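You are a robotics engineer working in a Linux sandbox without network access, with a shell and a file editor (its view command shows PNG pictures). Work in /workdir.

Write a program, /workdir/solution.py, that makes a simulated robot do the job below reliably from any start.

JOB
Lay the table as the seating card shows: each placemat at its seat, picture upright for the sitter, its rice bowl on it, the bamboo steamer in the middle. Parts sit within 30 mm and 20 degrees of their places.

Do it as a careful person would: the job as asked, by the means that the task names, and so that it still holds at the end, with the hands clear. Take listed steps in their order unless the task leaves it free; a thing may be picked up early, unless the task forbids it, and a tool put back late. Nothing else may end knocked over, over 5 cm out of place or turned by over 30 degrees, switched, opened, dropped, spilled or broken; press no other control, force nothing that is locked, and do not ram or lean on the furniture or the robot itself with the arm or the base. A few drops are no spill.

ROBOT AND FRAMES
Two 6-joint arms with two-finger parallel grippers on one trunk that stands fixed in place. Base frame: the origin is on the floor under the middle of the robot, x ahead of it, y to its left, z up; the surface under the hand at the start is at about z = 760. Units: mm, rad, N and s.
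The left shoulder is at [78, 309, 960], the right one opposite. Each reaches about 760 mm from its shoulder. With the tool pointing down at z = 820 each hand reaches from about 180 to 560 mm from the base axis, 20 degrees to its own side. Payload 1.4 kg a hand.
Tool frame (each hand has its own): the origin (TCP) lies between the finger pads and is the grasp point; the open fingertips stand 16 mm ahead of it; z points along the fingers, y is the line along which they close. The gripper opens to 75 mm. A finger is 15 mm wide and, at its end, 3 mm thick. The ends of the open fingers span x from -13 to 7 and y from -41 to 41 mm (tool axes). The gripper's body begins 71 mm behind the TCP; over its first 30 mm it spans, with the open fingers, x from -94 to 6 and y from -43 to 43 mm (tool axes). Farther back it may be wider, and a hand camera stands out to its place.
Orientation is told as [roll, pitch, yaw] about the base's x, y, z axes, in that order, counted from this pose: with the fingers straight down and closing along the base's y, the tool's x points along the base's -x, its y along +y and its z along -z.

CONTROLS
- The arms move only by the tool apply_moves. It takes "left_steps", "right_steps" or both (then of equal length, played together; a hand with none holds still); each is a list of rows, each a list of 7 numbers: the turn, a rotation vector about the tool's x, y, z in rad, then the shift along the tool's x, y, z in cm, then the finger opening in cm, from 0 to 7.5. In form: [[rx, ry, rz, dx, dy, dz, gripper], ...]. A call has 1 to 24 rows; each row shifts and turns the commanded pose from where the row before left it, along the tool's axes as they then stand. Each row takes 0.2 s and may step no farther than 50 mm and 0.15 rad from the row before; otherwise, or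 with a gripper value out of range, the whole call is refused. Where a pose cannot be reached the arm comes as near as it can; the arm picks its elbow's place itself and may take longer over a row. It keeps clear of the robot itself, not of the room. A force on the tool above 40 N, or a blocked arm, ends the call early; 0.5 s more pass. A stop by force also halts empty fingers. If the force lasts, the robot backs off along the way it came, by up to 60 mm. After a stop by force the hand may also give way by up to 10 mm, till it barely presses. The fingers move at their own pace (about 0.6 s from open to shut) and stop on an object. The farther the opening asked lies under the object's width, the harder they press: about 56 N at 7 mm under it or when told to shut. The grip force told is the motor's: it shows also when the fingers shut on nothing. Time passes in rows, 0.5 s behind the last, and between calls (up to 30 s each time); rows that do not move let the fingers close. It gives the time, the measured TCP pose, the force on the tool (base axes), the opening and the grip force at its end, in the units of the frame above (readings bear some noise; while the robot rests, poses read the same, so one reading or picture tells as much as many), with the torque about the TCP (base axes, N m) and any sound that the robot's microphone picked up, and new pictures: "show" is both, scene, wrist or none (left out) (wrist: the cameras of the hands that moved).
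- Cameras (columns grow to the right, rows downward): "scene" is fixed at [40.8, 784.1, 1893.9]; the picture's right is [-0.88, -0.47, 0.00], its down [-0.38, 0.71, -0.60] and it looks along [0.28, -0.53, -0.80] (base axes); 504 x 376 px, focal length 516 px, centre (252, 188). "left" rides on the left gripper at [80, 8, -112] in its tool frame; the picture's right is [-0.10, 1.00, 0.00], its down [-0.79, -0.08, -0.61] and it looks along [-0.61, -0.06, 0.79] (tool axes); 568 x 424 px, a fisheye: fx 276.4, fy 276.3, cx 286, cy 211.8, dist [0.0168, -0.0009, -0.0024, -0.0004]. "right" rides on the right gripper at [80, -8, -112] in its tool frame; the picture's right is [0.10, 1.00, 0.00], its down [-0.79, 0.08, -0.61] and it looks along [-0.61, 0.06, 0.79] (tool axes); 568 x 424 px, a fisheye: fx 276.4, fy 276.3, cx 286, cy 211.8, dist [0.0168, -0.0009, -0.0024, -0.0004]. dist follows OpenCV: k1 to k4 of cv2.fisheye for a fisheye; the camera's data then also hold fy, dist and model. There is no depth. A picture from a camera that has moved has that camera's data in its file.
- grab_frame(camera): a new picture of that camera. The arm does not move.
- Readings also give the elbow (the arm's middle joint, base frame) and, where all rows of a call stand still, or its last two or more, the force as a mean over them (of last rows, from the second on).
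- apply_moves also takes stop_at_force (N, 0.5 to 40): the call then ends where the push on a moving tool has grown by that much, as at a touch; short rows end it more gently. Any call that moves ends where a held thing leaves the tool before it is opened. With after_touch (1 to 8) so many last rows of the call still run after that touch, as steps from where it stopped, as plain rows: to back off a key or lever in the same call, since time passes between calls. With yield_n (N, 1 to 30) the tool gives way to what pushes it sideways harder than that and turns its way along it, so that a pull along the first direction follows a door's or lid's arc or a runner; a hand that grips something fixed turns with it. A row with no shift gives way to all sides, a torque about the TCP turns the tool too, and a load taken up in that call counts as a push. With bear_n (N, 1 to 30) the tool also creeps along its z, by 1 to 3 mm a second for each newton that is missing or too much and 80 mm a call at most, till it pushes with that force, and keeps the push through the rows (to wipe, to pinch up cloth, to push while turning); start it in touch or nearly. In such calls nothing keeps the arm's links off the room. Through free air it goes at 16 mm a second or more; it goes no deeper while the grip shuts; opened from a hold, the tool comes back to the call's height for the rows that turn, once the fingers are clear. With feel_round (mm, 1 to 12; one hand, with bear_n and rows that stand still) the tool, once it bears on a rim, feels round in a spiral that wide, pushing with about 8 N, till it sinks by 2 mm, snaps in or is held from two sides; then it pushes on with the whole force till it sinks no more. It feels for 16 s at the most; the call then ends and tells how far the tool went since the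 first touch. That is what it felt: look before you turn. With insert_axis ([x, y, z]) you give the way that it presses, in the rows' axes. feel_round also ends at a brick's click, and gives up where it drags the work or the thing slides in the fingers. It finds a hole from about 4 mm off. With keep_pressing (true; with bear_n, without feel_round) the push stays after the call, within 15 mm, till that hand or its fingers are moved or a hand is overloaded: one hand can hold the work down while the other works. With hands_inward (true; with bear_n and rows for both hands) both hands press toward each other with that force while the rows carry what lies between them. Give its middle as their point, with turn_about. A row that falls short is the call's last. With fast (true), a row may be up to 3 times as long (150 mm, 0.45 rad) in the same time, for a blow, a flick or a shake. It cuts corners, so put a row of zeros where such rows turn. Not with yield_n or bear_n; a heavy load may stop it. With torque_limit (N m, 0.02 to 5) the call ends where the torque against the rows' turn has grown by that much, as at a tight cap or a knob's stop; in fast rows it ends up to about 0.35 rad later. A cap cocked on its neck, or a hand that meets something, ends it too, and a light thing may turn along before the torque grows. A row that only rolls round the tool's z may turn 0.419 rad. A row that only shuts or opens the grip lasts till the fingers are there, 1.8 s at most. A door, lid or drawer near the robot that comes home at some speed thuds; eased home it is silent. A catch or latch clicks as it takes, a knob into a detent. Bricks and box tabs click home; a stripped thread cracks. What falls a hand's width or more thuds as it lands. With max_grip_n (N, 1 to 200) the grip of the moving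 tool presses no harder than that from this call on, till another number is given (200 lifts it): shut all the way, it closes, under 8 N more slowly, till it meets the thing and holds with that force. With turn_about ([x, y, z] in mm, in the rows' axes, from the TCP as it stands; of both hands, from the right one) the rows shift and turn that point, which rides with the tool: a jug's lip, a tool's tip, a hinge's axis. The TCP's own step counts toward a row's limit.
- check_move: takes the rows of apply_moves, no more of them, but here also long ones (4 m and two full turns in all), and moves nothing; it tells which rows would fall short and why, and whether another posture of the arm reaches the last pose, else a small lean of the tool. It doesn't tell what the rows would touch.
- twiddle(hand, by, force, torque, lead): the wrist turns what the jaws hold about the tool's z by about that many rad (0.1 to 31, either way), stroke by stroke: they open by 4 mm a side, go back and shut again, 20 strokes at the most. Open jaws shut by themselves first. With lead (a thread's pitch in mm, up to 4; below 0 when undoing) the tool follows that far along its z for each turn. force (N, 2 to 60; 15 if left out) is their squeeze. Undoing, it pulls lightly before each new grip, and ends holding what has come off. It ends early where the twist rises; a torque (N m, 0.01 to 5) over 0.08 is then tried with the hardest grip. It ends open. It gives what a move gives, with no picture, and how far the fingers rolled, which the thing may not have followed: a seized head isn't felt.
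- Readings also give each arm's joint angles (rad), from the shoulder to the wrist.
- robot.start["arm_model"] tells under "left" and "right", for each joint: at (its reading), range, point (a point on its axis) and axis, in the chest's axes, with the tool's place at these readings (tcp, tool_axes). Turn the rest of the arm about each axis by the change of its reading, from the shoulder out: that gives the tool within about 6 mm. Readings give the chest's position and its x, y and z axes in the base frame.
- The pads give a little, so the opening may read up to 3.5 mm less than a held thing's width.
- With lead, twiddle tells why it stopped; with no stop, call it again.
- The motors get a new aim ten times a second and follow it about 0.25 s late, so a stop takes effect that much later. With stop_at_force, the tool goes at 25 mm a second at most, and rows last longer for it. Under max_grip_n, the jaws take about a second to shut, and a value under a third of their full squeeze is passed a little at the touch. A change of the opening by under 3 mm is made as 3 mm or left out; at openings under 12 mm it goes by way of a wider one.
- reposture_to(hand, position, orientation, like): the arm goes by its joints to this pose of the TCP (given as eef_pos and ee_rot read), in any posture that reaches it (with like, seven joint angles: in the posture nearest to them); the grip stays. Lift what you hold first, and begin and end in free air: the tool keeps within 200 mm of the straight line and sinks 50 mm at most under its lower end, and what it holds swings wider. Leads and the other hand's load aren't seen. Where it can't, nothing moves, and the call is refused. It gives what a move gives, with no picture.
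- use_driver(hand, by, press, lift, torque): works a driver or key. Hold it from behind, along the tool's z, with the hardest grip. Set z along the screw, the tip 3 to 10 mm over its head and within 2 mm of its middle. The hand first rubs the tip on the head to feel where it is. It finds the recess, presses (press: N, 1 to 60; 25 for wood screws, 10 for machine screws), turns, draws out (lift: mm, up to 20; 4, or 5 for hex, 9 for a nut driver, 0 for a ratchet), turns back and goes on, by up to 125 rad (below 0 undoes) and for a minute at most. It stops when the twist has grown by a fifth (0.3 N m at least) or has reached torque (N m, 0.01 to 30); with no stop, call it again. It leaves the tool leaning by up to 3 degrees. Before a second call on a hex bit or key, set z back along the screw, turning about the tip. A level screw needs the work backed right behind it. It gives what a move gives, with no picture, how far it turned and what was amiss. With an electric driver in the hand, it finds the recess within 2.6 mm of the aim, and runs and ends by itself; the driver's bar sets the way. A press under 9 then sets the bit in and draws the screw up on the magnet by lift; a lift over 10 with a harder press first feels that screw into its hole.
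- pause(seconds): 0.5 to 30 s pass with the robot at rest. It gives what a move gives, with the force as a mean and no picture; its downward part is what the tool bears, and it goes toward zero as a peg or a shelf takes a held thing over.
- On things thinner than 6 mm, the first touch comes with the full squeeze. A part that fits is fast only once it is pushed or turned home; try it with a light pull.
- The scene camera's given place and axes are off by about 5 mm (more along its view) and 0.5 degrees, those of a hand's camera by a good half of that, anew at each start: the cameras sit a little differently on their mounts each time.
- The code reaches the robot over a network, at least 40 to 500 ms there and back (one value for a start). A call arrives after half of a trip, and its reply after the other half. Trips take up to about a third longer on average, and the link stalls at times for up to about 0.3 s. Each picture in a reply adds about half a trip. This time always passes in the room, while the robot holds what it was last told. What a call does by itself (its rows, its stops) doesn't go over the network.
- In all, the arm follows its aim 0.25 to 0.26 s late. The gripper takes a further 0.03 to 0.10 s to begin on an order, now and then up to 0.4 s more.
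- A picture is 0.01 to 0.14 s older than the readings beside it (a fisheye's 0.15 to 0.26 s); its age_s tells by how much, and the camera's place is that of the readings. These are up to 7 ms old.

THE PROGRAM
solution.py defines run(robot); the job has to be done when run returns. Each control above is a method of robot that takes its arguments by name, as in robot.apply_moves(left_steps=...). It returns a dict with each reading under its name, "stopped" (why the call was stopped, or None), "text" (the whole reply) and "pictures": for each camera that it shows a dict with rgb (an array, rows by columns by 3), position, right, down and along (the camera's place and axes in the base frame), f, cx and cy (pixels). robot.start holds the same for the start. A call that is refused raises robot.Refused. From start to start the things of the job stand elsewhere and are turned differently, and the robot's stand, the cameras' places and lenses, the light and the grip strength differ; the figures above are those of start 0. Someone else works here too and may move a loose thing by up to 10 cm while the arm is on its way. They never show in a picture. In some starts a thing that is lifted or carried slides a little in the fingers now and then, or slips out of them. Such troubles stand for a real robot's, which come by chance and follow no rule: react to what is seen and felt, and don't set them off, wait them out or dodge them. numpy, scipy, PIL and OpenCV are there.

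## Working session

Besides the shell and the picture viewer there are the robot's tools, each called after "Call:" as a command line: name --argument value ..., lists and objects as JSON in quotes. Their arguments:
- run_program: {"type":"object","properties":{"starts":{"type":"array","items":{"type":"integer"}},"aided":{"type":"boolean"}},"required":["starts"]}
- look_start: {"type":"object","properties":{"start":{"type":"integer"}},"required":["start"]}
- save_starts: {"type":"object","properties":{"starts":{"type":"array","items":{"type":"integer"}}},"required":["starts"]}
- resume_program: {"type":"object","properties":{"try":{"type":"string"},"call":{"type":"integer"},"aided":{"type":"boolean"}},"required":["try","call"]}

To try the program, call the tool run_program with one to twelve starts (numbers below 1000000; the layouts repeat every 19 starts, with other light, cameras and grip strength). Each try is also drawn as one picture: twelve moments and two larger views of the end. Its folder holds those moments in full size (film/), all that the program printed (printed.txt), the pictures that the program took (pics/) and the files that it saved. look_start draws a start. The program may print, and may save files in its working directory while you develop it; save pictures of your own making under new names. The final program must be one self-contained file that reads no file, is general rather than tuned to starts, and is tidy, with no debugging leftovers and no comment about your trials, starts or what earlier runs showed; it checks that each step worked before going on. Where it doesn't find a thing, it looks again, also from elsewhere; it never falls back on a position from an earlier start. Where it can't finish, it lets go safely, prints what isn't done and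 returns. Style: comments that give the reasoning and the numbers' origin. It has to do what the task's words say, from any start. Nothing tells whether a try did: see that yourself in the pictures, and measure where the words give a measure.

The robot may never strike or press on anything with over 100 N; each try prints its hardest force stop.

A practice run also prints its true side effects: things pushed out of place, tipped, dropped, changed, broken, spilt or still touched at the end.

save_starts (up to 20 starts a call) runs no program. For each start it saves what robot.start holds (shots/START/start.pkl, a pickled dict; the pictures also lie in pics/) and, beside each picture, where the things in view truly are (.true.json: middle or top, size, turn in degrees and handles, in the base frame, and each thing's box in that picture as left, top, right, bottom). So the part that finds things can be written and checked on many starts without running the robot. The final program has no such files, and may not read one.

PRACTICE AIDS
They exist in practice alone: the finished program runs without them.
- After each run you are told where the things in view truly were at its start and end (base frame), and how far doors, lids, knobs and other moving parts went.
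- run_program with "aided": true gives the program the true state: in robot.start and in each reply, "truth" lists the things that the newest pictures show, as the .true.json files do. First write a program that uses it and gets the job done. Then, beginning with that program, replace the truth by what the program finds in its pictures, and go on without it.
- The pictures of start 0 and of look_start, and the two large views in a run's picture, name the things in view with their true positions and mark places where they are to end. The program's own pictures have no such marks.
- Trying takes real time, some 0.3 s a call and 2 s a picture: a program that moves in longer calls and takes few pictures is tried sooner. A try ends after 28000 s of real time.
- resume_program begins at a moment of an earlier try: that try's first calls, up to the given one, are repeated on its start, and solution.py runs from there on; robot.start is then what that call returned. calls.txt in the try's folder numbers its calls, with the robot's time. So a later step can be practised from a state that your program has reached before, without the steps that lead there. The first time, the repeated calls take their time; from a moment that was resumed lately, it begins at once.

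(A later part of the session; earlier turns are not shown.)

Call:
run_program --starts '[57,62,69,70,71,72,73,74,75,76,77,80]' --aided true

```text
start 57: the program ran to its end; ended at 1079 s after 527 calls; force stops 1, the hardest at 40 N; side effects: none; picture: runs/041_start57/film.png
truly, at the start (base frame, mm): cat placemat middle [504.0, -119.0, 762.0], turned -24.0 degrees; rice bowl middle [340.0, 219.0, 789.0], turned 6.0 degrees; rabbit placemat middle [545.0, 67.0, 766.0], turned -154.0 degrees; rice bowl middle [321.0, 381.0, 789.0], turned 170.0 degrees; pink bear placemat middle [553.0, 69.0, 762.0], turned 91.0 degrees; rice bowl middle [559.0, 307.0, 789.0], turned 80.0 degrees; brown bear placemat middle [491.0, -38.0, 770.0], turned -162.0 degrees; rice bowl middle [360.0, -523.0, 789.0], turned -78.0 degrees; dog placemat middle [524.0, -104.0, 766.0], turned 51.0 degrees; rice bowl middle [326.0, -239.0, 789.0], turned -92.0 degrees; bamboo steamer middle [590.0, -387.0, 786.0], turned 72.0 degrees
truly, at the end (base frame, mm): cat placemat middle [327.0, -19.0, 762.0], turned -80.0 degrees; rice bowl middle [329.0, -18.0, 793.0], turned -25.0 degrees; rabbit placemat middle [529.0, 473.0, 762.0], turned -174.0 degrees; rice bowl middle [521.0, 471.0, 793.0], turned -116.0 degrees; pink bear placemat middle [693.0, 263.0, 762.0], turned 94.0 degrees; rice bowl middle [685.0, 263.0, 793.0], turned 129.0 degrees; brown bear placemat middle [734.0, -280.0, 762.0], turned 92.0 degrees; rice bowl middle [731.0, -279.0, 793.0], turned -98.0 degrees; dog placemat middle [588.0, -513.0, 762.0], turned -4.0 degrees; rice bowl middle [584.0, -512.0, 793.0], turned -33.0 degrees; bamboo steamer middle [546.0, -11.0, 786.0],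 turned -100.0 degrees
Did not park a bowl: something is not where it was seen
Could not peel a mat off: right arm: stopped in row 4 (right hand): the force on the tool passed its limit at 40 N (the readings are from after the stop); the commanded pose is now the measured one
The table is laid.
steps 30 time 1078 looks 92 cpu 111

start 62: the program ran to its end; ended at 1004 s after 583 calls; force stops 1, the hardest at 40 N; side effects: none; picture: runs/041_start62/film.png
truly, at the start (base frame, mm): cat placemat middle [431.0, -40.0, 762.0], turned -35.0 degrees; rice bowl middle [249.0, 238.0, 789.0], turned 7.0 degrees; rabbit placemat middle [509.0, 134.0, 766.0], turned -165.0 degrees; rice bowl middle [302.0, 436.0, 789.0], turned -124.0 degrees; pink bear placemat middle [518.0, 134.0, 762.0], turned 80.0 degrees; rice bowl middle [479.0, 362.0, 789.0], turned -78.0 degrees; brown bear placemat middle [434.0, 42.0, 770.0], turned -173.0 degrees; rice bowl middle [300.0, -442.0, 789.0], turned -109.0 degrees; dog placemat middle [454.0, -30.0, 766.0], turned 40.0 degrees; rice bowl middle [268.0, -254.0, 789.0], turned -20.0 degrees; bamboo steamer middle [514.0, -339.0, 786.0], turned 137.0 degrees; seating card middle [707.0, -14.0, 874.0], turned -93.0 degrees
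truly, at the end (base frame, mm): cat placemat middle [286.0, 14.0, 762.0], turned -80.0 degrees; rice bowl middle [283.0, 22.0, 793.0], turned -24.0 degrees; rabbit placemat middle [477.0, 525.0, 762.0], turned -171.0 degrees; rice bowl middle [481.0, 522.0, 793.0], turned -152.0 degrees; pink bear placemat middle [654.0, 320.0, 762.0], turned 103.0 degrees; rice bowl middle [652.0, 310.0, 793.0], turned 179.0 degrees; brown bear placemat middle [675.0, -250.0, 762.0], turned 92.0 degrees; rice bowl middle [669.0, -237.0, 793.0], turned 121.0 degrees; dog placemat middle [533.0, -465.0, 762.0], turned -7.0 degrees; rice bowl middle [533.0, -467.0, 793.0], turned 160.0 degrees; bamboo steamer middle [506.0, 29.0, 786.0], turned 31.0 degrees
Could not set a bowl in its place: right arm: stopped in row 1 (right hand): the force on the tool passed its limit at 40 N (the readings are from after the stop); the commanded pose is now the measured one
The table is laid.
steps 33 time 1004 looks 99 cpu 116

start 69: the program ran to its end; ended at 1286 s after 799 calls; force stops 1, the hardest at 40 N; side effects: none; picture: runs/041_start69/film.png
truly, at the start (base frame, mm): cat placemat middle [442.0, -167.0, 762.0], turned -30.0 degrees; rice bowl middle [266.0, 167.0, 789.0], turned -26.0 degrees; rabbit placemat middle [502.0, 14.0, 766.0], turned -160.0 degrees; rice bowl middle [309.0, 369.0, 789.0], turned -87.0 degrees; pink bear placemat middle [511.0, 15.0, 762.0], turned 85.0 degrees; rice bowl middle [509.0, 232.0, 789.0], turned 157.0 degrees; brown bear placemat middle [437.0, -85.0, 770.0], turned -168.0 degrees; rice bowl middle [275.0, -548.0, 789.0], turned 143.0 degrees; dog placemat middle [463.0, -154.0, 766.0], turned 45.0 degrees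; rice bowl middle [261.0, -271.0, 789.0], turned 79.0 degrees; bamboo steamer middle [512.0, -414.0, 786.0], turned 109.0 degrees
truly, at the end (base frame, mm): cat placemat middle [283.0, -80.0, 762.0], turned -95.0 degrees; rice bowl middle [273.0, -77.0, 793.0], turned 18.0 degrees; rabbit placemat middle [481.0, 437.0, 762.0], turned -171.0 degrees; rice bowl middle [482.0, 428.0, 793.0], turned -65.0 degrees; pink bear placemat middle [649.0, 238.0, 762.0], turned 93.0 degrees; rice bowl middle [645.0, 232.0, 793.0], turned 70.0 degrees; brown bear placemat middle [686.0, -335.0, 762.0], turned 89.0 degrees; rice bowl middle [672.0, -331.0, 793.0], turned -60.0 degrees; dog placemat middle [539.0, -555.0, 762.0], turned -4.0 degrees; rice bowl middle [538.0, -554.0, 793.0], turned 143.0 degrees; bamboo steamer middle [501.0, -69.0, 786.0], turned 57.0 degrees
Could not peel a mat off: left arm: stopped in row 3 (left hand): the force on the tool passed its limit at 40 N (the readings are from after the stop); the commanded pose is now the measured one
The table is laid.
steps 46 time 1286 looks 140 cpu 151

start 70: the program ran to its end; ended at 1103 s after 571 calls; force stops 0; side effects: none; picture: runs/041_start70/film.png
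truly, at the start (base frame, mm): cat placemat middle [507.0, -172.0, 762.0], turned -19.0 degrees; rice bowl middle [255.0, 169.0, 789.0], turned -91.0 degrees; rabbit placemat middle [532.0, 17.0, 766.0], turned -149.0 degrees; rice bowl middle [251.0, 345.0, 789.0], turned 129.0 degrees; pink bear placemat middle [541.0, 20.0, 762.0], turned 96.0 degrees; rice bowl middle [504.0, 270.0, 789.0], turned -121.0 degrees; brown bear placemat middle [487.0, -92.0, 770.0], turned -157.0 degrees; rice bowl middle [321.0, -561.0, 789.0], turned 82.0 degrees; dog placemat middle [526.0, -156.0, 766.0], turned 56.0 degrees; rice bowl middle [317.0, -281.0, 789.0], turned 95.0 degrees; bamboo steamer middle [552.0, -415.0, 786.0], turned -131.0 degrees
truly, at the end (base frame, mm): cat placemat middle [278.0, -69.0, 762.0], turned -94.0 degrees; rice bowl middle [273.0, -78.0, 793.0], turned -92.0 degrees; rabbit placemat middle [479.0, 432.0, 762.0], turned -173.0 degrees; rice bowl middle [479.0, 429.0, 793.0], turned 83.0 degrees; pink bear placemat middle [649.0, 229.0, 762.0], turned 100.0 degrees; rice bowl middle [648.0, 217.0, 793.0], turned -131.0 degrees; brown bear placemat middle [680.0, -341.0, 762.0], turned 89.0 degrees; rice bowl middle [690.0, -342.0, 793.0], turned -144.0 degrees; dog placemat middle [540.0, -561.0, 762.0], turned 4.0 degrees; rice bowl middle [536.0, -566.0, 793.0], turned -177.0 degrees; bamboo steamer middle [494.0, -63.0, 786.0], turned -55.0 degrees
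Could not park a steamer: the fingers met something above the steamer's rim
The table is laid.
steps 32 time 1103 looks 95 cpu 112

start 71: the program ran to its end; ended at 1357 s after 810 calls; force stops 0; side effects: none; picture: runs/041_start71/film.png
truly, at the start (base frame, mm): cat placemat middle [484.0, -139.0, 762.0], turned -25.0 degrees; rice bowl middle [254.0, 133.0, 789.0], turned 175.0 degrees; rabbit placemat middle [529.0, 46.0, 766.0], turned -155.0 degrees; rice bowl middle [255.0, 330.0, 789.0], turned -62.0 degrees; pink bear placemat middle [538.0, 47.0, 762.0], turned 90.0 degrees; rice bowl middle [412.0, 243.0, 789.0], turned 3.0 degrees; brown bear placemat middle [472.0, -58.0, 770.0], turned -163.0 degrees; rice bowl middle [299.0, -541.0, 789.0], turned 10.0 degrees; dog placemat middle [504.0, -125.0, 766.0], turned 50.0 degrees; rice bowl middle [272.0, -249.0, 789.0], turned -90.0 degrees; bamboo steamer middle [485.0, -401.0, 786.0], turned 177.0 degrees
truly, at the end (base frame, mm): cat placemat middle [286.0, -65.0, 762.0], turned -86.0 degrees; rice bowl middle [290.0, -62.0, 793.0], turned -180.0 degrees; rabbit placemat middle [480.0, 427.0, 762.0], turned 177.0 degrees; rice bowl middle [478.0, 423.0, 793.0], turned 13.0 degrees; pink bear placemat middle [644.0, 219.0, 762.0], turned 93.0 degrees; rice bowl middle [637.0, 223.0, 793.0], turned -75.0 degrees; brown bear placemat middle [682.0, -339.0, 762.0], turned 88.0 degrees; rice bowl middle [674.0, -339.0, 793.0], turned 25.0 degrees; dog placemat middle [530.0, -558.0, 762.0], turned 2.0 degrees; rice bowl middle [527.0, -553.0, 793.0], turned -131.0 degrees; bamboo steamer middle [500.0, -71.0, 786.0], turned 156.0 degrees
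Did not drag a mat to its seat: something is not where it was seen
Did not set a steamer in its place: something is not where it was seen
The table is laid.
steps 49 time 1357 looks 142 cpu 162

start 72: the program ran to its end; ended at 1090 s after 542 calls; force stops 0; side effects: none; picture: runs/041_start72/film.png
truly, at the start (base frame, mm): cat placemat middle [492.0, -117.0, 762.0], turned -30.0 degrees; rice bowl middle [317.0, 156.0, 789.0], turned -7.0 degrees; rabbit placemat middle [552.0, 64.0, 766.0], turned -160.0 degrees; rice bowl middle [311.0, 320.0, 789.0], turned 96.0 degrees; pink bear placemat middle [561.0, 65.0, 762.0], turned 85.0 degrees; rice bowl middle [472.0, 262.0, 789.0], turned -93.0 degrees; brown bear placemat middle [487.0, -35.0, 770.0], turned -168.0 degrees; rice bowl middle [385.0, -467.0, 789.0], turned -89.0 degrees; dog placemat middle [513.0, -104.0, 766.0], turned 45.0 degrees; rice bowl middle [306.0, -242.0, 789.0], turned -76.0 degrees; bamboo steamer middle [567.0, -337.0, 786.0], turned 91.0 degrees
truly, at the end (base frame, mm): cat placemat middle [332.0, -25.0, 762.0], turned -86.0 degrees; rice bowl middle [333.0, -16.0, 793.0], turned -27.0 degrees; rabbit placemat middle [526.0, 485.0, 762.0], turned -176.0 degrees; rice bowl middle [519.0, 481.0, 793.0], turned 169.0 degrees; pink bear placemat middle [694.0, 277.0, 762.0], turned 97.0 degrees; rice bowl middle [686.0, 268.0, 793.0], turned 156.0 degrees; brown bear placemat middle [725.0, -296.0, 762.0], turned 89.0 degrees; rice bowl middle [716.0, -294.0, 793.0], turned -82.0 degrees; dog placemat middle [590.0, -511.0, 762.0], turned -3.0 degrees; rice bowl middle [581.0, -515.0, 793.0], turned 2.0 degrees; bamboo steamer middle [544.0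, -12.0, 786.0], turned 12.0 degrees
Did not park a bowl: something is not where it was seen
The table is laid.
steps 31 time 1090 looks 98 cpu 113

start 73: the program ran to its end; ended at 2156 s after 989 calls; force stops 0; side effects: none; picture: runs/041_start73/film.png
truly, at the start (base frame, mm): cat placemat middle [438.0, -112.0, 762.0], turned -18.0 degrees; rice bowl middle [259.0, 187.0, 789.0], turned -176.0 degrees; rabbit placemat middle [460.0, 77.0, 766.0], turned -148.0 degrees; rice bowl middle [254.0, 398.0, 789.0], turned 140.0 degrees; pink bear placemat middle [468.0, 80.0, 762.0], turned 97.0 degrees; rice bowl middle [459.0, 338.0, 789.0], turned 164.0 degrees; brown bear placemat middle [416.0, -33.0, 770.0], turned -156.0 degrees; rice bowl middle [364.0, -535.0, 789.0], turned -170.0 degrees; dog placemat middle [456.0, -96.0, 766.0], turned 57.0 degrees; rice bowl middle [255.0, -256.0, 789.0], turned -95.0 degrees; bamboo steamer middle [499.0, -340.0, 786.0], turned 173.0 degrees
truly, at the end (base frame, mm): cat placemat middle [438.0, -112.0, 762.0], turned -18.0 degrees; rice bowl middle [501.0, -531.0, 789.0], turned -88.0 degrees; rabbit placemat middle [484.0, 483.0, 766.0], turned -175.0 degrees; rice bowl middle [655.0, 267.0, 789.0], turned -127.0 degrees; pink bear placemat middle [489.0, 470.0, 762.0], turned 72.0 degrees; rice bowl middle [482.0, 478.0, 797.0], turned -164.0 degrees; brown bear placemat middle [434.0, 297.0, 762.0], turned -134.0 degrees; rice bowl middle [364.0, -535.0, 789.0], turned -170.0 degrees; dog placemat middle [522.0, -97.0, 766.0], turned 23.0 degrees; rice bowl middle [279.0, -35.0, 789.0], turned -99.0 degrees; bamboo steamer middle [545.0, -334.0, 786.0], turned 170.0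 degrees
 not where it was seen
Could not park a steamer: the fingers met something above the steamer's rim
Did not park a steamer: something is not where it was seen
Could not park a steamer: the fingers met something above the steamer's rim
Did not park a steamer: something is not where it was seen
Could not park a steamer: the fingers met something above the steamer's rim
Did not park a steamer: something is not where it was seen
Could not park a steamer: the fingers met something above the steamer's rim
Did not park a steamer: something is not where it was seen
Did not park a steamer: something is not where it was seen
Could not park a steamer: the fingers met something above the steamer's rim
Did not peel a mat off: something is not where it was seen
Did not park a steamer: something is not where it was seen
Could not park a steamer: the fingers met something above the steamer's rim
Did not park a steamer: something is not where it was seen
Could not park a steamer: the fingers missed the steamer's rim
Did not park a steamer: something is not where it was seen
Could not park a steamer: the fingers missed the steamer's rim
Did not park a steamer: something is not where it was seen
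Could not park a steamer: the fingers missed the steamer's rim
Did not park a bowl: something is not where it was seen
Did not hand a bowl over: something is not where it was seen
Did not set a bowl in its place: something is not where it was seen
Did not set a bowl in its place: something is not where it was seen
Could not park a steamer: the fingers met something above the steamer's rim
Did not set a bowl in its place: something is not where it was seen
Could not set a bowl in its place: the fingers met something above the bowl's rim
Did not park a steamer: something is not where it was seen
Could not set a bowl in its place: the fingers missed the bowl's rim
Did not park a steamer: something is not where it was seen
Could not set a bowl in its place: the fingers missed the bowl's rim
Did not set a bowl in its place: something is not where it was seen
Did not set a bowl in its place: something is not where it was seen
Not done: no mat lies rightly at the seat at [286. -32.]; no mat lies rightly at the seat at [ 545. -517.]; no mat lies rightly at the seat at [654. 267.]; no mat lies rightly at the seat at [ 686. -290.]; no bowl stands at [ 686. -290.]; no bowl stands at [654. 267.]; no bowl stands at [492. 477.]; no steamer stands at [508. -19.]
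steps 90 time 2155 looks 268 cpu 350

start 74: the program ran to its end; ended at 964 s after 568 calls; force stops 0; side effects: none; picture: runs/041_start74/film.png
truly, at the start (base frame, mm): cat placemat middle [531.0, -143.0, 762.0], turned -11.0 degrees; rice bowl middle [248.0, 173.0, 789.0], turned -90.0 degrees; rabbit placemat middle [528.0, 48.0, 766.0], turned -141.0 degrees; rice bowl middle [269.0, 324.0, 789.0], turned 79.0 degrees; pink bear placemat middle [536.0, 51.0, 762.0], turned 104.0 degrees; rice bowl middle [418.0, 259.0, 789.0], turned 7.0 degrees; brown bear placemat middle [499.0, -67.0, 770.0], turned -149.0 degrees; rice bowl middle [244.0, -537.0, 789.0], turned 145.0 degrees; dog placemat middle [547.0, -124.0, 766.0], turned 64.0 degrees; rice bowl middle [278.0, -263.0, 789.0], turned -171.0 degrees; bamboo steamer middle [536.0, -434.0, 786.0], turned -153.0 degrees
truly, at the end (base frame, mm): cat placemat middle [281.0, -83.0, 762.0], turned -97.0 degrees; rice bowl middle [646.0, 225.0, 793.0], turned 59.0 degrees; rabbit placemat middle [477.0, 424.0, 762.0], turned -174.0 degrees; rice bowl middle [473.0, 418.0, 793.0], turned 58.0 degrees; pink bear placemat middle [647.0, 237.0, 762.0], turned 87.0 degrees; rice bowl middle [531.0, -557.0, 793.0], turned -29.0 degrees; brown bear placemat middle [680.0, -328.0, 762.0], turned 94.0 degrees; rice bowl middle [670.0, -330.0, 793.0], turned -15.0 degrees; dog placemat middle [535.0, -556.0, 762.0], turned 4.0 degrees; rice bowl middle [278.0, -78.0, 793.0], turned -155.0 degrees; bamboo steamer middle [501.0, -67.0, 786.0], turned -65.0 degrees
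Did not set a steamer in its place: something is not where it was seen
The table is laid.
steps 34 time 964 looks 96 cpu 114

start 75: the program ran to its end; ended at 2063 s after 1099 calls; force stops 0; side effects: none; picture: runs/041_start75/film.png
truly, at the start (base frame, mm): cat placemat middle [453.0, 18.0, 762.0], turned -41.0 degrees; rice bowl middle [257.0, 245.0, 789.0], turned 116.0 degrees; rabbit placemat middle [545.0, 185.0, 766.0], turned -171.0 degrees; rice bowl middle [281.0, 454.0, 789.0], turned -76.0 degrees; pink bear placemat middle [554.0, 184.0, 762.0], turned 74.0 degrees; rice bowl middle [481.0, 383.0, 789.0], turned -175.0 degrees; brown bear placemat middle [463.0, 99.0, 770.0], turned -179.0 degrees; rice bowl middle [318.0, -408.0, 789.0], turned -164.0 degrees; dog placemat middle [476.0, 26.0, 766.0], turned 34.0 degrees; rice bowl middle [311.0, -250.0, 789.0], turned -99.0 degrees; bamboo steamer middle [517.0, -301.0, 786.0], turned 83.0 degrees
truly, at the end (base frame, mm): cat placemat middle [286.0, 20.0, 762.0], turned -85.0 degrees; rice bowl middle [284.0, 26.0, 793.0], turned 55.0 degrees; rabbit placemat middle [482.0, 529.0, 762.0], turned 175.0 degrees; rice bowl middle [488.0, 520.0, 793.0], turned -139.0 degrees; pink bear placemat middle [652.0, 322.0, 762.0], turned 91.0 degrees; rice bowl middle [651.0, 311.0, 793.0], turned 125.0 degrees; brown bear placemat middle [666.0, -236.0, 762.0], turned 99.0 degrees; rice bowl middle [673.0, -236.0, 793.0], turned 85.0 degrees; dog placemat middle [536.0, -456.0, 762.0], turned 5.0 degrees; rice bowl middle [531.0, -458.0, 793.0], turned -56.0 degrees; bamboo steamer middle [498.0, 35.0, 786.0], turned 32.0 degrees
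The table is laid.
steps 62 time 2062 looks 174 cpu 204

start 76: the program ran to its end; ended at 982 s after 499 calls; force stops 1, the hardest at 40 N; side effects: none; picture: runs/041_start76/film.png
truly, at the start (base frame, mm): cat placemat middle [504.0, -119.0, 762.0], turned -24.0 degrees; rice bowl middle [340.0, 219.0, 789.0], turned 6.0 degrees; rabbit placemat middle [545.0, 67.0, 766.0], turned -154.0 degrees; rice bowl middle [321.0, 381.0, 789.0], turned 170.0 degrees; pink bear placemat middle [553.0, 69.0, 762.0], turned 91.0 degrees; rice bowl middle [559.0, 307.0, 789.0], turned 80.0 degrees; brown bear placemat middle [491.0, -38.0, 770.0], turned -162.0 degrees; rice bowl middle [360.0, -523.0, 789.0], turned -78.0 degrees; dog placemat middle [524.0, -104.0, 766.0], turned 51.0 degrees; rice bowl middle [326.0, -239.0, 789.0], turned -92.0 degrees; bamboo steamer middle [590.0, -387.0, 786.0], turned 72.0 degrees
truly, at the end (base frame, mm): cat placemat middle [334.0, -19.0, 762.0], turned -93.0 degrees; rice bowl middle [334.0, -11.0, 793.0], turned -26.0 degrees; rabbit placemat middle [530.0, 483.0, 762.0], turned -177.0 degrees; rice bowl middle [523.0, 486.0, 793.0], turned -119.0 degrees; pink bear placemat middle [697.0, 282.0, 762.0], turned 96.0 degrees; rice bowl middle [692.0, 280.0, 793.0], turned 124.0 degrees; brown bear placemat middle [730.0, -278.0, 762.0], turned 92.0 degrees; rice bowl middle [722.0, -281.0, 793.0], turned -84.0 degrees; dog placemat middle [586.0, -507.0, 762.0], turned 3.0 degrees; rice bowl middle [585.0, -506.0, 793.0], turned -47.0 degrees; bamboo steamer middle [548.0, -7.0, 786.0], turned 17.0 degrees
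Could not peel a mat off: right arm: stopped in row 4 (right hand): the force on the tool passed its limit at 40 N (the readings are from after the stop); the commanded pose is now the measured one
The table is laid.
steps 28 time 981 looks 85 cpu 105

start 77: the program ran to its end; ended at 890 s after 526 calls; force stops 0; side effects: none; picture: runs/041_start77/film.png
truly, at the start (base frame, mm): cat placemat middle [496.0, -110.0, 762.0], turned -28.0 degrees; rice bowl middle [355.0, 164.0, 789.0], turned 174.0 degrees; rabbit placemat middle [551.0, 73.0, 766.0], turned -158.0 degrees; rice bowl middle [311.0, 321.0, 789.0], turned 84.0 degrees; pink bear placemat middle [560.0, 74.0, 762.0], turned 87.0 degrees; rice bowl middle [515.0, 283.0, 789.0], turned 41.0 degrees; brown bear placemat middle [489.0, -28.0, 770.0], turned -166.0 degrees; rice bowl middle [346.0, -484.0, 789.0], turned -51.0 degrees; dog placemat middle [517.0, -97.0, 766.0], turned 47.0 degrees; rice bowl middle [318.0, -233.0, 789.0], turned -88.0 degrees; bamboo steamer middle [567.0, -380.0, 786.0], turned -37.0 degrees
truly, at the end (base frame, mm): cat placemat middle [329.0, -25.0, 762.0], turned -86.0 degrees; rice bowl middle [327.0, -24.0, 793.0], turned 152.0 degrees; rabbit placemat middle [523.0, 480.0, 762.0], turned -169.0 degrees; rice bowl middle [521.0, 486.0, 793.0], turned 158.0 degrees; pink bear placemat middle [678.0, 276.0, 762.0], turned 103.0 degrees; rice bowl middle [680.0, 276.0, 793.0], turned 78.0 degrees; brown bear placemat middle [730.0, -273.0, 762.0], turned 93.0 degrees; rice bowl middle [723.0, -282.0, 793.0], turned -84.0 degrees; dog placemat middle [589.0, -503.0, 762.0], turned 7.0 degrees; rice bowl middle [582.0, -504.0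, 793.0], turned -25.0 degrees; bamboo steamer middle [550.0, -15.0, 786.0], turned -105.0 degrees
Could not set a bowl in its place: the fingers missed the bowl's rim
The table is laid.
steps 31 time 890 looks 89 cpu 100

start 80: the program ran to its end; ended at 1148 s after 635 calls; force stops 0; side effects: none; picture: runs/041_start80/film.png
truly, at the start (base frame, mm): cat placemat middle [502.0, -114.0, 762.0], turned -27.0 degrees; rice bowl middle [295.0, 177.0, 789.0], turned 64.0 degrees; rabbit placemat middle [554.0, 69.0, 766.0], turned -157.0 degrees; rice bowl middle [317.0, 403.0, 789.0], turned -98.0 degrees; pink bear placemat middle [563.0, 70.0, 762.0], turned 88.0 degrees; rice bowl middle [505.0, 273.0, 789.0], turned 176.0 degrees; brown bear placemat middle [493.0, -33.0, 770.0], turned -165.0 degrees; rice bowl middle [352.0, -477.0, 789.0], turned -166.0 degrees; dog placemat middle [523.0, -101.0, 766.0], turned 48.0 degrees; rice bowl middle [321.0, -243.0, 789.0], turned -91.0 degrees; bamboo steamer middle [576.0, -343.0, 786.0], turned 172.0 degrees
truly, at the end (base frame, mm): cat placemat middle [328.0, -30.0, 762.0], turned -84.0 degrees; rice bowl middle [324.0, -22.0, 793.0], turned 39.0 degrees; rabbit placemat middle [530.0, 483.0, 762.0], turned -179.0 degrees; rice bowl middle [528.0, 486.0, 793.0], turned -143.0 degrees; pink bear placemat middle [680.0, 279.0, 762.0], turned 97.0 degrees; rice bowl middle [686.0, 280.0, 793.0], turned 15.0 degrees; brown bear placemat middle [731.0, -282.0, 762.0], turned 94.0 degrees; rice bowl middle [724.0, -282.0, 793.0], turned 134.0 degrees; dog placemat middle [587.0, -504.0, 762.0], turned -5.0 degrees; rice bowl middle [589.0, -501.0, 793.0], turned -22.0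 degrees; bamboo steamer middle [554.0, -15.0, 786.0], turned 15.0 degrees
Did not park a bowl: something is not where it was seen
Could not set a steamer in its place: right arm: stopped in row 7 (right hand): the held thing left the tool; the commanded pose is now the measured one
The table is laid.
steps 38 time 1148 looks 104 cpu 118
```

```bash
cd /workdir; head -60 runs/041_start73/dbg.txt | cut -c1-420
```

```text
table [527. -19.] 3.167530853328306 [ 699. 1240.] [[0, 2, 3], [1, 3], [2], [0, 3], [0, 1], [0], []]
card view right 470 [] None False
card [ -11.  497. -241.   -0.  -10. -498.  143.  278.  144. -278.] [-27.   0.] [ 6.  5. 10.  9.  9.]
card view left 470 [0, 1] (array([732., -81.]), np.float64(7.679581908513465)) False
card view right 530 [] None False
card [ -12.  498. -241.   -0.  -10. -498.  143.  278.  144. -280.] [-27.   0.] [ 6.  6. 12. 10. 10.]
card view left 530 [0, 1] (array([731., -80.]), np.float64(7.629432730889001)) True
MAP bowl[257 391] rabbit[435  70]a-27/2 bowl[ 253 -195] bowl[462 330] bowl[ 363 -542] mat[485 -65]/1 mat[ 439 -112] steamer[ 551 -316] bowl[ 410 -506] dog[483  -8] mat[504 181] bias [-3. -0. -2. -2. -3. -2.] [ 3.  2. -2. -8. -6.  0.]
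STEP 0 c21 t50 park a bowl l bowl[462 330] to [312. 250.]  
  hover [('bowl', array([461., 341.]), 4)] [-1. 11.]
  grasp [-2. -2. -3.] width 10.3
  carried [10.  2.  9.] sag 6.399999999999977 width 8.7
  set [-5.  0. -3.] width 8.7
  look#9 l -mat[485 -65]/1 -mat[504 181] +brown[416 -39]a-111/3 rabbit[462  70]a-27d[27 -0] bowl[302 249]d[-10  -1] dog[ 457 -102]/1d[-27 -94] ERR rice b[236. 175.]z799t44 map bowl[302 249] da0 pink b[468.  80.]z762t0 map mat[ 439 -116] da0 rice b[ 255. -256.]z789t0 map bowl[ 253 -195] da0 bamboo[ 499. -340.]z786t0 map steamer[ 551 -316] da0
  look#10 r -dog[ 457 -102]/1 +mat[470 -55] +mat[529  26] steamer[ 528 -299]d[-22  17] ERR rice b[236. 175.]z799t44 map bowl[302 249] da0 pink b[468.  80.]z762t0 map mat[529  26] da0 dog pl[456. -96.]z766t0 map mat[ 439 -116] da0 rice b[ 255. -256.]z789t0 map bowl[ 253 -195] da0 bamboo[ 499. -340.]z786t0 map steamer[ 528 -299] da0
STEP 1 c40 t100 park a steamer r steamer[ 528 -299] to [ 316. -361.]  
  hover [] None
  look#12 r -mat[ 439 -116] -brown[416 -39]a-111/2 +mat[522 -12]/1 rabbit[472  69]a-27/2d[10 -1] ERR cat pl[ 438. -112.]z762t0 map mat[470 -55] da0 rice b[236. 175.]z799t44 map bowl[302 249] da0 pink b[468.  80.]z762t0 map mat[530  26] da0 brown [416. -33.]z770t0 map mat[470 -55] da0 dog pl[456. -96.]z766t0 map mat[470 -55] da0 rice b[ 255. -256.]z789t0 map bowl[ 253 -195] da0 bamboo[ 499. -340.]z786t0 map steamer[ 5
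  look#13 r bowl[ 386 -471]d[-24  36] ERR cat pl[ 438. -112.]z762t0 map mat[471 -53] da0 rice b[236. 175.]z799t44 map bowl[302 249] da0 pink b[468.  80.]z762t0 map mat[532  27] da0 brown [416. -33.]z770t0 map mat[471 -53] da0 dog pl[456. -96.]z766t0 map mat[471 -53] da0 rice b[ 255. -256.]z789t0 map bowl[ 253 -195] da0 bamboo[ 499. -340.]z786t0 map steamer[ 529 -296] da0
  look#14 r -bowl[ 363 -542] -steamer[ 529 -296] +steamer[ 472 -264] +bowl[ 331 -444] mat[497 -25]/2d[-25 -12] ERR cat pl[ 438. -112.]z762t0 map mat[471 -53] da0 rice b[236. 175.]z799t44 map bowl[302 249] da0 pink b[468.  80.]z762t0 map mat[532  27] da0 brown [416. -33.]z770t0 map mat[471 -53] da0 rice b[ 364. -535.]z789t0 map bowl[ 386 -471] da0 dog pl[456. -96.]z766t0 map mat[471 -53] da0 rice b[ 255. -256.]z789t0 
STEP 2 c48 t117 park a bowl r bowl[ 253 -200] to [ 278. -583.]  
  hover [('bowl', array([ 282., -223.]), 5)] [ 29. -23.]
  grasp [-1. -0. -1.] width 0.0
  look#16 r ERR cat pl[ 438. -112.]z762t0 map mat[465 -53] da0 rice b[236. 175.]z799t44 map bowl[302 249] da0 pink b[468.  80.]z762t0 map mat[532  27] da0 brown [416. -33.]z770t0 map mat[465 -53] da0 rice b[ 364. -535.]z789t0 map bowl[ 386 -471] da0 dog pl[456. -96.]z766t0 map mat[465 -53] da0 rice b[ 257. -256.]z789t0 map bowl[ 256 -201] da0 bamboo[ 499. -340.]z786t0 map steamer[ 472 -264] da0
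STEP 3 c58 t138 park a bowl r bowl[ 256 -201] to [ 278. -583.]  
  hover [('bowl', array([ 285., -223.]), 5)] [ 29. -22.]
  look#18 r ERR cat pl[ 438. -112.]z762t0 map mat[461 -52] da0 rice b[236. 175.]z799t44 map bowl[302 249] da0 pink b[468.  80.]z762t0 map mat[532  27] da0 brown [416. -33.]z770t0 map mat[461 -52] da0 rice b[ 364. -535.]z789t0 map bowl[ 386 -471] da0 dog pl[456. -96.]z766t0 map mat[461 -52] da0 rice b[ 257. -256.]z789t0 map bowl[ 255 -201] da0 bamboo[ 499. -340.]z786t0 map steamer[ 472 -266] da0
  look#19 r ERR cat pl[ 438. -112.]z762t0 map mat[458 -51] da0 rice b[236. 175.]z799t44 map bowl[302 249] da0 pink b[468.  80.]z762t0 map mat[532  27] da0 brown [416. -33.]z770t0 map mat[458 -51] da0 rice b[ 364. -535.]z789t0 map bowl[ 386 -471] da0 dog pl[456. -96.]z766t0 map mat[458 -51] da0 rice b[ 257. -256.]z789t0 map bowl[ 255 -201] da0 bamboo[ 499. -340.]z786t0 map steamer[ 473 -267] da0
STEP 4 c64 t149 park a bowl r bowl[ 255 -201] to [ 278. -583.]  
  hover [('bowl', array([ 285., -223.]), 5)] [ 29. -22.]
  grasp [-1. -1. -2.] width 0.0
  look#21 r mat[518  13]d[-13 -14] ERR cat pl[ 438. -112.]z762t0 map mat[456 -51] da0 rice b[236. 175.]z799t44 map bowl[302 249] da0 pink b[468.  80.]z762t0 map mat[518  13] da0 brown [416. -33.]z770t0 map mat[456 -51] da0 rice b[ 364. -535.]z789t0 map bowl[ 386 -471] da0 dog pl[456. -96.]z766t0 map mat[456 -51] da0 rice b[ 258. -255.]z789t0 map bowl[ 256 -201] da0 bamboo[ 499. -340.]z786t0 map steamer[ 472 -266] da0
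STEP 5 c74 t171 park a bowl r bowl[ 256 -201] to [ 278. -583.]  
  hover [('bowl', array([ 287., -222.]), 5)] [ 31. -21.]
  look#23 r ERR cat pl[ 438. -112.]z762t0 map mat[455 -51] da0 rice b[236. 175.]z799t44 map bowl[302 249] da0 pink b[468.  80.]z762t0 map mat[519  14] da0 brown [416. -33.]z770t0 map mat[455 -51] da0 rice b[ 364. -535.]z789t0 map bowl[ 386 -471] da0 dog pl[456. -96.]z766t0 map mat[455 -51] da0 rice b[ 258. -255.]z789t0 map bowl[ 256 -201] da0 bamboo[ 499. -340.]z786t0 map steamer[ 472 -266] da0
  look#24 r rabbit[438  57]a-27/2d[-38 -13] ERR cat pl[ 438. -112.]z762t0 map mat[455 -51] da0 rice b[236. 175.]z799t44 map bowl[302 249] da0 rabbit[460.  77.]z766t0 map rabbit[438  57]a-27/2 da-2 pink b[468.  80.]z762t0 map mat[519  13] da0 brown [416. -33.]z770t0 map mat[455 -51] da0 rice b[ 364. -535.]z789t0 map bowl[ 386 -471] da0 dog pl[456. -96.]z766t0 map mat[455 -51] da0 rice b[ 258. -255.]z789t0 map bowl[ 25
STEP 6 c80 t182 park a bowl r bowl[ 256 -201] to [ 278. -583.]  
  hover [('bowl', array([ 285., -224.]), 5)] [ 29. -23.]
  grasp [ 0. -2. -2.] width 0.0
  look#26 r ERR cat pl[ 438. -112.]z762t0 map mat[455 -50] da0 rice b[236. 175.]z799t44 map bowl[302 249] da0 rabbit[460.  77.]z766t0 map rabbit[438  57]a-27/2 da-2 pink b[468.  80.]z762t0 map mat[519  14] da0 brown [416. -33.]z770t0 map mat[455 -50] da0 rice b[ 364. -535.]z789t0 map bowl[ 386 -471] da0 dog pl[456. -96.]z766t0 map mat[455 -50] da0 rice b[ 259. -255.]z789t0 map bowl[ 258 -199] da0 bamboo[ 499. -340.]z
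STEP 7 c90 t204 ease the card off a seat r card to (array([726., -56.]), np.float64(4.607294528589748))  
  hover [] None
  card push short by [-1.  9.  5.]
  card push short by [ 1. -1.  3.]
  card (array([730., -53.]), np.float64(5.288371985531363)) expected [726. -56.] 4.607294528589748
  look#29 r ERR cat pl[ 438. -112.]z762t0 map mat[455 -50] da0 rice b[236. 175.]z799t44 map bowl[302 249] da0 pink b[468.  80.]z762t0 map mat[519  14] da0 brown [416. -33.]z770t0 map mat[455 -50] da0 rice b[ 364. -535.]z789t0 map bowl[ 386 -471] da0 dog pl[456. -96.]z766t0 map mat[455 -50] da0 rice b[ 259. -255.]z789t0 map bowl[ 258 -200] da0 bamboo[ 499. -340.]z786t0 map steamer[ 472 -266] da0
STEP 8 c105 t242 park a bowl r bowl[ 258 -200] to [ 278. -583.]  
  hover [('bowl', array([ 288., -222.]), 5)] [ 30. -22.]
  look#31 r ERR cat pl[ 438. -112.]z762t0 map mat[455 -50] da0 rice b[236. 175.]z799t44 map bowl[302 249] da0 pink b[468.  80.]z762t0 map mat[519  13] da0 brown [416. -33.]z770t0 map mat[455 -50] da0 rice b[ 364. -535.]z789t0 map bowl[ 386 -471] da0 dog pl[456. -96.]z766t0 map mat[455 -50] da0 rice b[ 259. -255.]z789t0 map bowl[ 258 -200] da0 bamboo[ 499. -340.]z786t0 map steamer[ 472 -266] da0
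  look#32 r ERR cat pl[ 438. -112.]z762t0 map mat[455 -50] da0 rice b[236. 175.]z799t44 map bowl[302 249] da0 pink b[468.  80.]z762t0 map mat[519  13] da0 brown [416. -33.]z770t0 map mat[455 -50] da0 rice b[ 364. -535.]z789t0 map bowl[ 386 -471] da0 dog pl[456. -96.]z766t0 map mat[455 -50] da0 rice b[ 259. -255.]z789t0 map bowl[ 258 -200] da0 bamboo[ 499. -340.]z786t0 map steamer[ 472 -266] da0
STEP 9 c111 t253 park a bowl r bowl[ 258 -200] to [ 278. -583.]  
  hover [] None
  grasp [-1.  1.  0.] width 0.0
  look#34 r ERR cat pl[ 438. -112.]z762t0 map mat[455 -52] da0 rice b[236. 175.]z799t44 map bowl[302 249] da0 pink b[468.  80.]z762t0 map mat[519  12] da0 brown [416. -33.]z770t0 map mat[455 -52] da0 rice b[ 364. -535.]z789t0 map bowl[ 386 -471] da0 dog pl[456. -96.]z766t0 map mat[455 -52] da0 rice b[ 259. -255.]z789t0 map bowl[ 258 -201] da0 bamboo[ 499. -340.]z786t0 map steamer[ 470 -266] da0
STEP 10 c121 t274 ease the card off a seat r card to (array([729., -45.]), np.float64(4.260433821483997))  
  hover [] None
  card push short by [-1.  6.  3.]
  card push short by [2. 0. 1.]
  card (array([730., -46.]), np.float64(4.492399649837052)) expected [729. -45.] 4.260433821483997
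  look#37 r ERR cat pl[ 438. -112.]z762t0 map mat[455 -51] da0 rice b[236. 175.]z799t44 map bowl[302 249] da0 pink b[468.  80.]z762t0 map mat[519  12] da0 brown [416. -33.]z770t0 map mat[455 -51] da0 rice b[ 364. -535.]z789t0 map bowl[ 386 -471] da0 dog pl[456. -96.]z766t0 map mat[455 -51] da0 rice b[ 259. -255.]z789t0 map bowl[ 258 -200] da0 bamboo[ 499. -340.]z786t0 map steamer[ 472 -267] da0
```

```bash
cd /workdir; python3 dev/brief.py runs/041_start74 0 40 | cut -c1-240; python3 dev/final.py 041 | cut -c1-200
```

```text
table [519 -66] 3.74 [702 1242] [[0, 2, 3], [0, 1, 2, 3], [0, 1, 2, 3], [0, 3], [0, 1], [0, 1], [0, 3]]
card [-11 494 -239 2 -12 -491 143 276 141 -275] [-27 1] [5 6 10 10 10]
card view left 470 [0, 1] (([762, 5]), 9.69) True
MAP steamer[538 -437] bowl[278 -264] bowl[264 319] bowl[244 167] bowl[419 260] rabbit[531 51]a-36 bowl[245 -540] brown[499 -71]a-117/3 dog[548 -125]/1 mat[532 -146] bias [2 -0 2 2 2 -3] [3 -1 -2 2 2 1]

0 c13 t24 park r steamer[538 -437] to [340 -409]  => h [-7 -4] #6 r #7 l
1 c33 t67 park l bowl[415 257] to [313 461]  => h [-1 -4] #9 l bowl[314 447]d[1 -15]
2 c49 t94 card l card to (([765, -11]), 11.07)  => 
   card (([762, 4]), 9.84) expected [765 -11] 11.07
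3 c60 t114 card l card to (([765, -11]), 11.07)  => 
   card (([765, -12]), 11.24) expected [765 -11] 11.07 #14 l rabbit[527 43]a-36d[-0 -10] brown[501 -81]a-117/3d[2 -10] dog[552 -138]/1d[7 -10] mat[534 -157]d[4 -10]
4 c73 t139 peel l brown[501 -81]a-117/3 to [354 -41] rho 68 tilt 0.25 => #16 l bowl[279 -277]d[1 -14] bowl[248 -567]d[3 -26] brown[353 -46]a-117d[-0 -5] dog[551 -137]a-63/1d[-1 1] #17 l
5 c89 t165 skim l rabbit[529 34]a-36 to [543 54]  => thick 6.3 2.5 4.2 2.4 3.1 6.5 4.8 #19 l +mat[547 65] rabbit[556 85]a-36/1d[13 31] mat[534 -149]d[-1 8] #20 l
6 c111 t198 peel l rabbit[556 80]a-36/1 to [505 218] rho 76 tilt 0.35 => #22 l rabbit[520 234]a-102/1d[15 16] pink[544 70]a-9d[-3 10] #23 l
7 c127 t229 peel l rabbit[519 233]a-102/1 to [522 267] rho 68 tilt 0.20 => #25 l rabbit[540 271]a-99d[18 4] pink[541 81]a-9d[-2 8]
8 c138 t247 TURN l rabbit[540 271]a-99 to [486 412] turn -65 rho 75 tilt 0.00 => #27 l rabbit[481 397]a-30d[-5 -15]
9 c154 t271 drag l pink[541 82]a-9 to [641 225] turn -7 rho 15 tilt 0.25 => #29 l pink[646 233]a6d[4 8] 
   card (([765, -12]), 11.23) expected [765 -12] 11.24 #31 l
10 c175 t304 TURN l rabbit[481 397]a-30 to [443 309] turn -28 rho 75 tilt 0.20 => #33 l rabbit[443 311]a-3d[0 2]
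11 c189 t323 drag l rabbit[443 311]a-3 to [475 427] turn -1 rho 35 tilt 0.00 => #35 l rabbit[474 420]a-3d[-1 -7] #36 r
12 c205 t350 peel r dog[545 -127]a-60/1 to [520 46] rho 75 tilt 0.50 => #38 r bowl[268 324]d[6 10] bowl[249 172]d[4 12] cat[531 -144]a-75d[2 3]
13 c220 t374 aside r cat[531 -144]a-75 to [573 -143] turn -18 rho 75 tilt 0.25 => #40 r dog[525 48]a-117d[-0 -1] cat[585 -132]a-69d[12 11] #41 r
14 c235 t397 drag r brown[351 -28]a-114 to [524 -326] turn -83 rho 75 tilt 0.20 => #43 r brown[525 -309]d[1 17]
15 c253 t425 aside r brown[525 -309] to [508 -378] turn -0 rho 0 tilt 0.20 => #45 r
16 c267 t445 aside r cat[583 -133]a-66 to [610 -101] turn -19 rho 75 tilt 0.25 => #47 r cat[620 -91]a-54d[10 9]
17 c280 t464 aside r cat[620 -91]a-54 to [366 -79] turn -41 rho 64 tilt 0.20 => #49 r brown[506 -375]a-18d[-0 3] cat[378 -115]a21d[12 -37]
18 c297 t492 drag r dog[522 52]a-114 to [663 -274] turn -45 rho 64 tilt 0.60 => #51 r dog[655 -250]a-60d[-8 25]
19 c315 t521 drag r dog[655 -250]a-60 to [704 -434] turn -13 rho 52 tilt 0.60 => #53 r dog[707 -406]a-45d[3 27]
20 c330 t546 drag r dog[707 -406]a-45 to [623 -535] turn -26 rho 64 tilt 0.65 => #55 r dog[625 -522]a-24d[2 13]
21 c344 t568 drag r dog[625 -522]a-24 to [539 -556] turn -22 rho 64 tilt 0.55 => #57 r dog[556 -539]d[17 17]
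22 c357 t591 drag r brown[507 -375]a-18 to [678 -331] turn -16 rho 52 tilt 0.25 => #59 r brown[682 -316]a-0d[4 15] dog[555 -539]a-0d[-1 -0]
23 c373 t615 drag r brown[682 -316]a-0 to [678 -331] turn 2 rho 64 tilt 0.35 => #61 r brown[681 -329]a-0d[3 2]
24 c386 t634 drag r dog[555 -539]a-0 to [539 -556] turn 0 rho 35 tilt 0.25 => #63 r #64 r
25 c401 t657 drag r cat[377 -113]a18 to [279 -79] turn 17 rho 64 tilt 0.20 => #66 r cat[279 -80]a9d[-0 -1] #67 r bowl[247 -541]d[-1 26] dog[538 -559]a-3d[0 0] #68 r
26 c418 t684 set r bowl[246 -541] to [679 -328]  => h [-10 1] #70 r bowl[671 -331]d[-8 -3] #71 l bowl[262 319]d[-1 -8] bowl[244 165]d[0 -11]
27 c438 t728 set l bowl[244 165] to [644 226]  => h [0 2] #73 l #74 l
28 c457 t764 hand a bowl over l bowl[316 447] to [263 -3]  => h [-8 9] #76 l
29 c474 t797 set r bowl[265 2] to [538 -557]  => h [-4 11] #78 r #79 l
30 c496 t842 set l bowl[267 320] to [474 424]  => h [-3 -3] #81 l bowl[469 414]d[-5 -10] #82 r
31 c515 t871 set r bowl[278 -266] to [280 -82]  => h [-8 11] #84 r #85 r
32 c533 t905 set r steamer[335 -412] to [499 -66]  => h [-1 -0] #87 r #88 r steamer[471 -68]d[-30 -2] ERR bamboo[501 -67]z786t0 map steamer[471 -68] da0
33 c552 t938 set r steamer[471 -68] to [499 -66]  => h [29 -2] #90 r steamer[501 -66]d[30 3] #91 r #92 r #93 r #94 l #95 l 
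   END steamer[501 -65] bowl[278 -76] bowl[471 414] bowl[645 222] bowl[533 -560] rabbit[474 420]a-3 bowl[670 -331] brown[680 -328]a-0 dog[537 -558]a-0 cat[280 -82]a12 pink[646 234]a9 
   GOALS {'rabbit': [475.0, 427.0], 'cat': [279.0, -79.0], 'dog': [539.0, -556.0], 'pink': [643.0, 219.0], 'brown': [678.0, -331.0]} middle [491 -66] table [519 -66] 3.74 card [762 5] [765 -12]
start57  cat  7/  7 b 8/ 2 | rab 10/  3 b14/ 8 | dog  6/ -7 b 4/ 4 | pin 10/  1 b14/ 8 | bro  7/ -1 b 4/ 3 | st  6/22 | worst 14 mm 7 deg card 0/0
start62  cat 16/  7 b 7/ 9 | rab 12/  6 b15/ 5 | dog 12/-10 b14/ 2 | pin  9/ 10 b17/10 | bro 24/ -1 b15/14 | st 17/19 | worst 24 mm 10 deg card 22/-2
start69  cat  2/ -8 b 9/10 | rab  9/  6 b 1/ 9 | dog  7/ -7 b 8/ 1 | pin 20/  0 b14/ 7 | bro  5/ -4 b10/15 | st  6/21 | worst 20 mm 8 deg card 33/3
start70  cat 11/ -7 b 9/10 | rab  5/  4 b 3/ 3 | dog  1/  1 b 6/ 6 | pin 11/  7 b 2/12 | bro  7/ -4 b12/10 | st  5/28 | worst 12 mm 7 deg card 0/0
start71  cat 16/  1 b20/ 5 | rab  3/ -6 b 7/ 4 | dog 10/ -1 b15/ 6 | pin  5/  0 b13/ 8 | bro  5/ -5 b 9/ 8 | st  6/23 | worst 20 mm 6 deg card 30/6
start72  cat  5/  1 b11/ 9 | rab  3/  1 b10/ 8 | dog  5/ -6 b 9/10 | pin  5/  4 b10/12 | bro 16/ -4 b18/ 9 | st  3/24 | worst 18 mm 6 deg card 22/-2
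start73  cat 212/ 69 b63/177 | rab 54/  2 b59/ 5 | dog 357/ 20 b85/435 | pin 214/-21 b60/262 | bro 578/133 b321/304 | st 378/377 | worst 578 mm 133 deg card 33/-3
start74  cat  3/-10 b 4/ 6 | rab  7/  3 b14/ 7 | dog  7/  1 b10/ 4 | pin 19/ -6 b 8/12 | bro  6/  1 b12/10 | st  6/21 | worst 19 mm 10 deg card 17/2
start75  cat 10/  2 b 5/ 6 | rab  8/ -8 b18/11 | dog  3/  2 b 8/ 5 | pin  6/ -2 b16/11 | bro 16/  6 b12/ 7 | st  7/23 | worst 18 mm 8 deg card 3/1
start76  cat 10/ -6 b16/ 8 | rab  2/  0 b 6/ 8 | dog  1/  0 b 2/ 1 | pin 10/  3 b 8/ 5 | bro  4/ -1 b 5/ 9 | st 10/21 | worst 16 mm 6 deg card 0/0
start77  cat  2/  1 b 2/ 2 | rab  6/  8 b 8/ 6 | dog  6/  4 b 5/ 7 | pin 18/ 10 b16/ 2 | bro  8/  0 b 5/11 | st  9/18 | worst 18 mm 10 deg card 38/-10
start80  cat  4/  3 b 5/ 9 | rab  2/ -2 b 3/ 4 | dog  4/ -8 b 8/ 4 | pin 17/  4 b12/ 6 | bro  4/  1 b 4/ 7 | st 13/14 | worst 17 mm 8 deg card 42/-12
```

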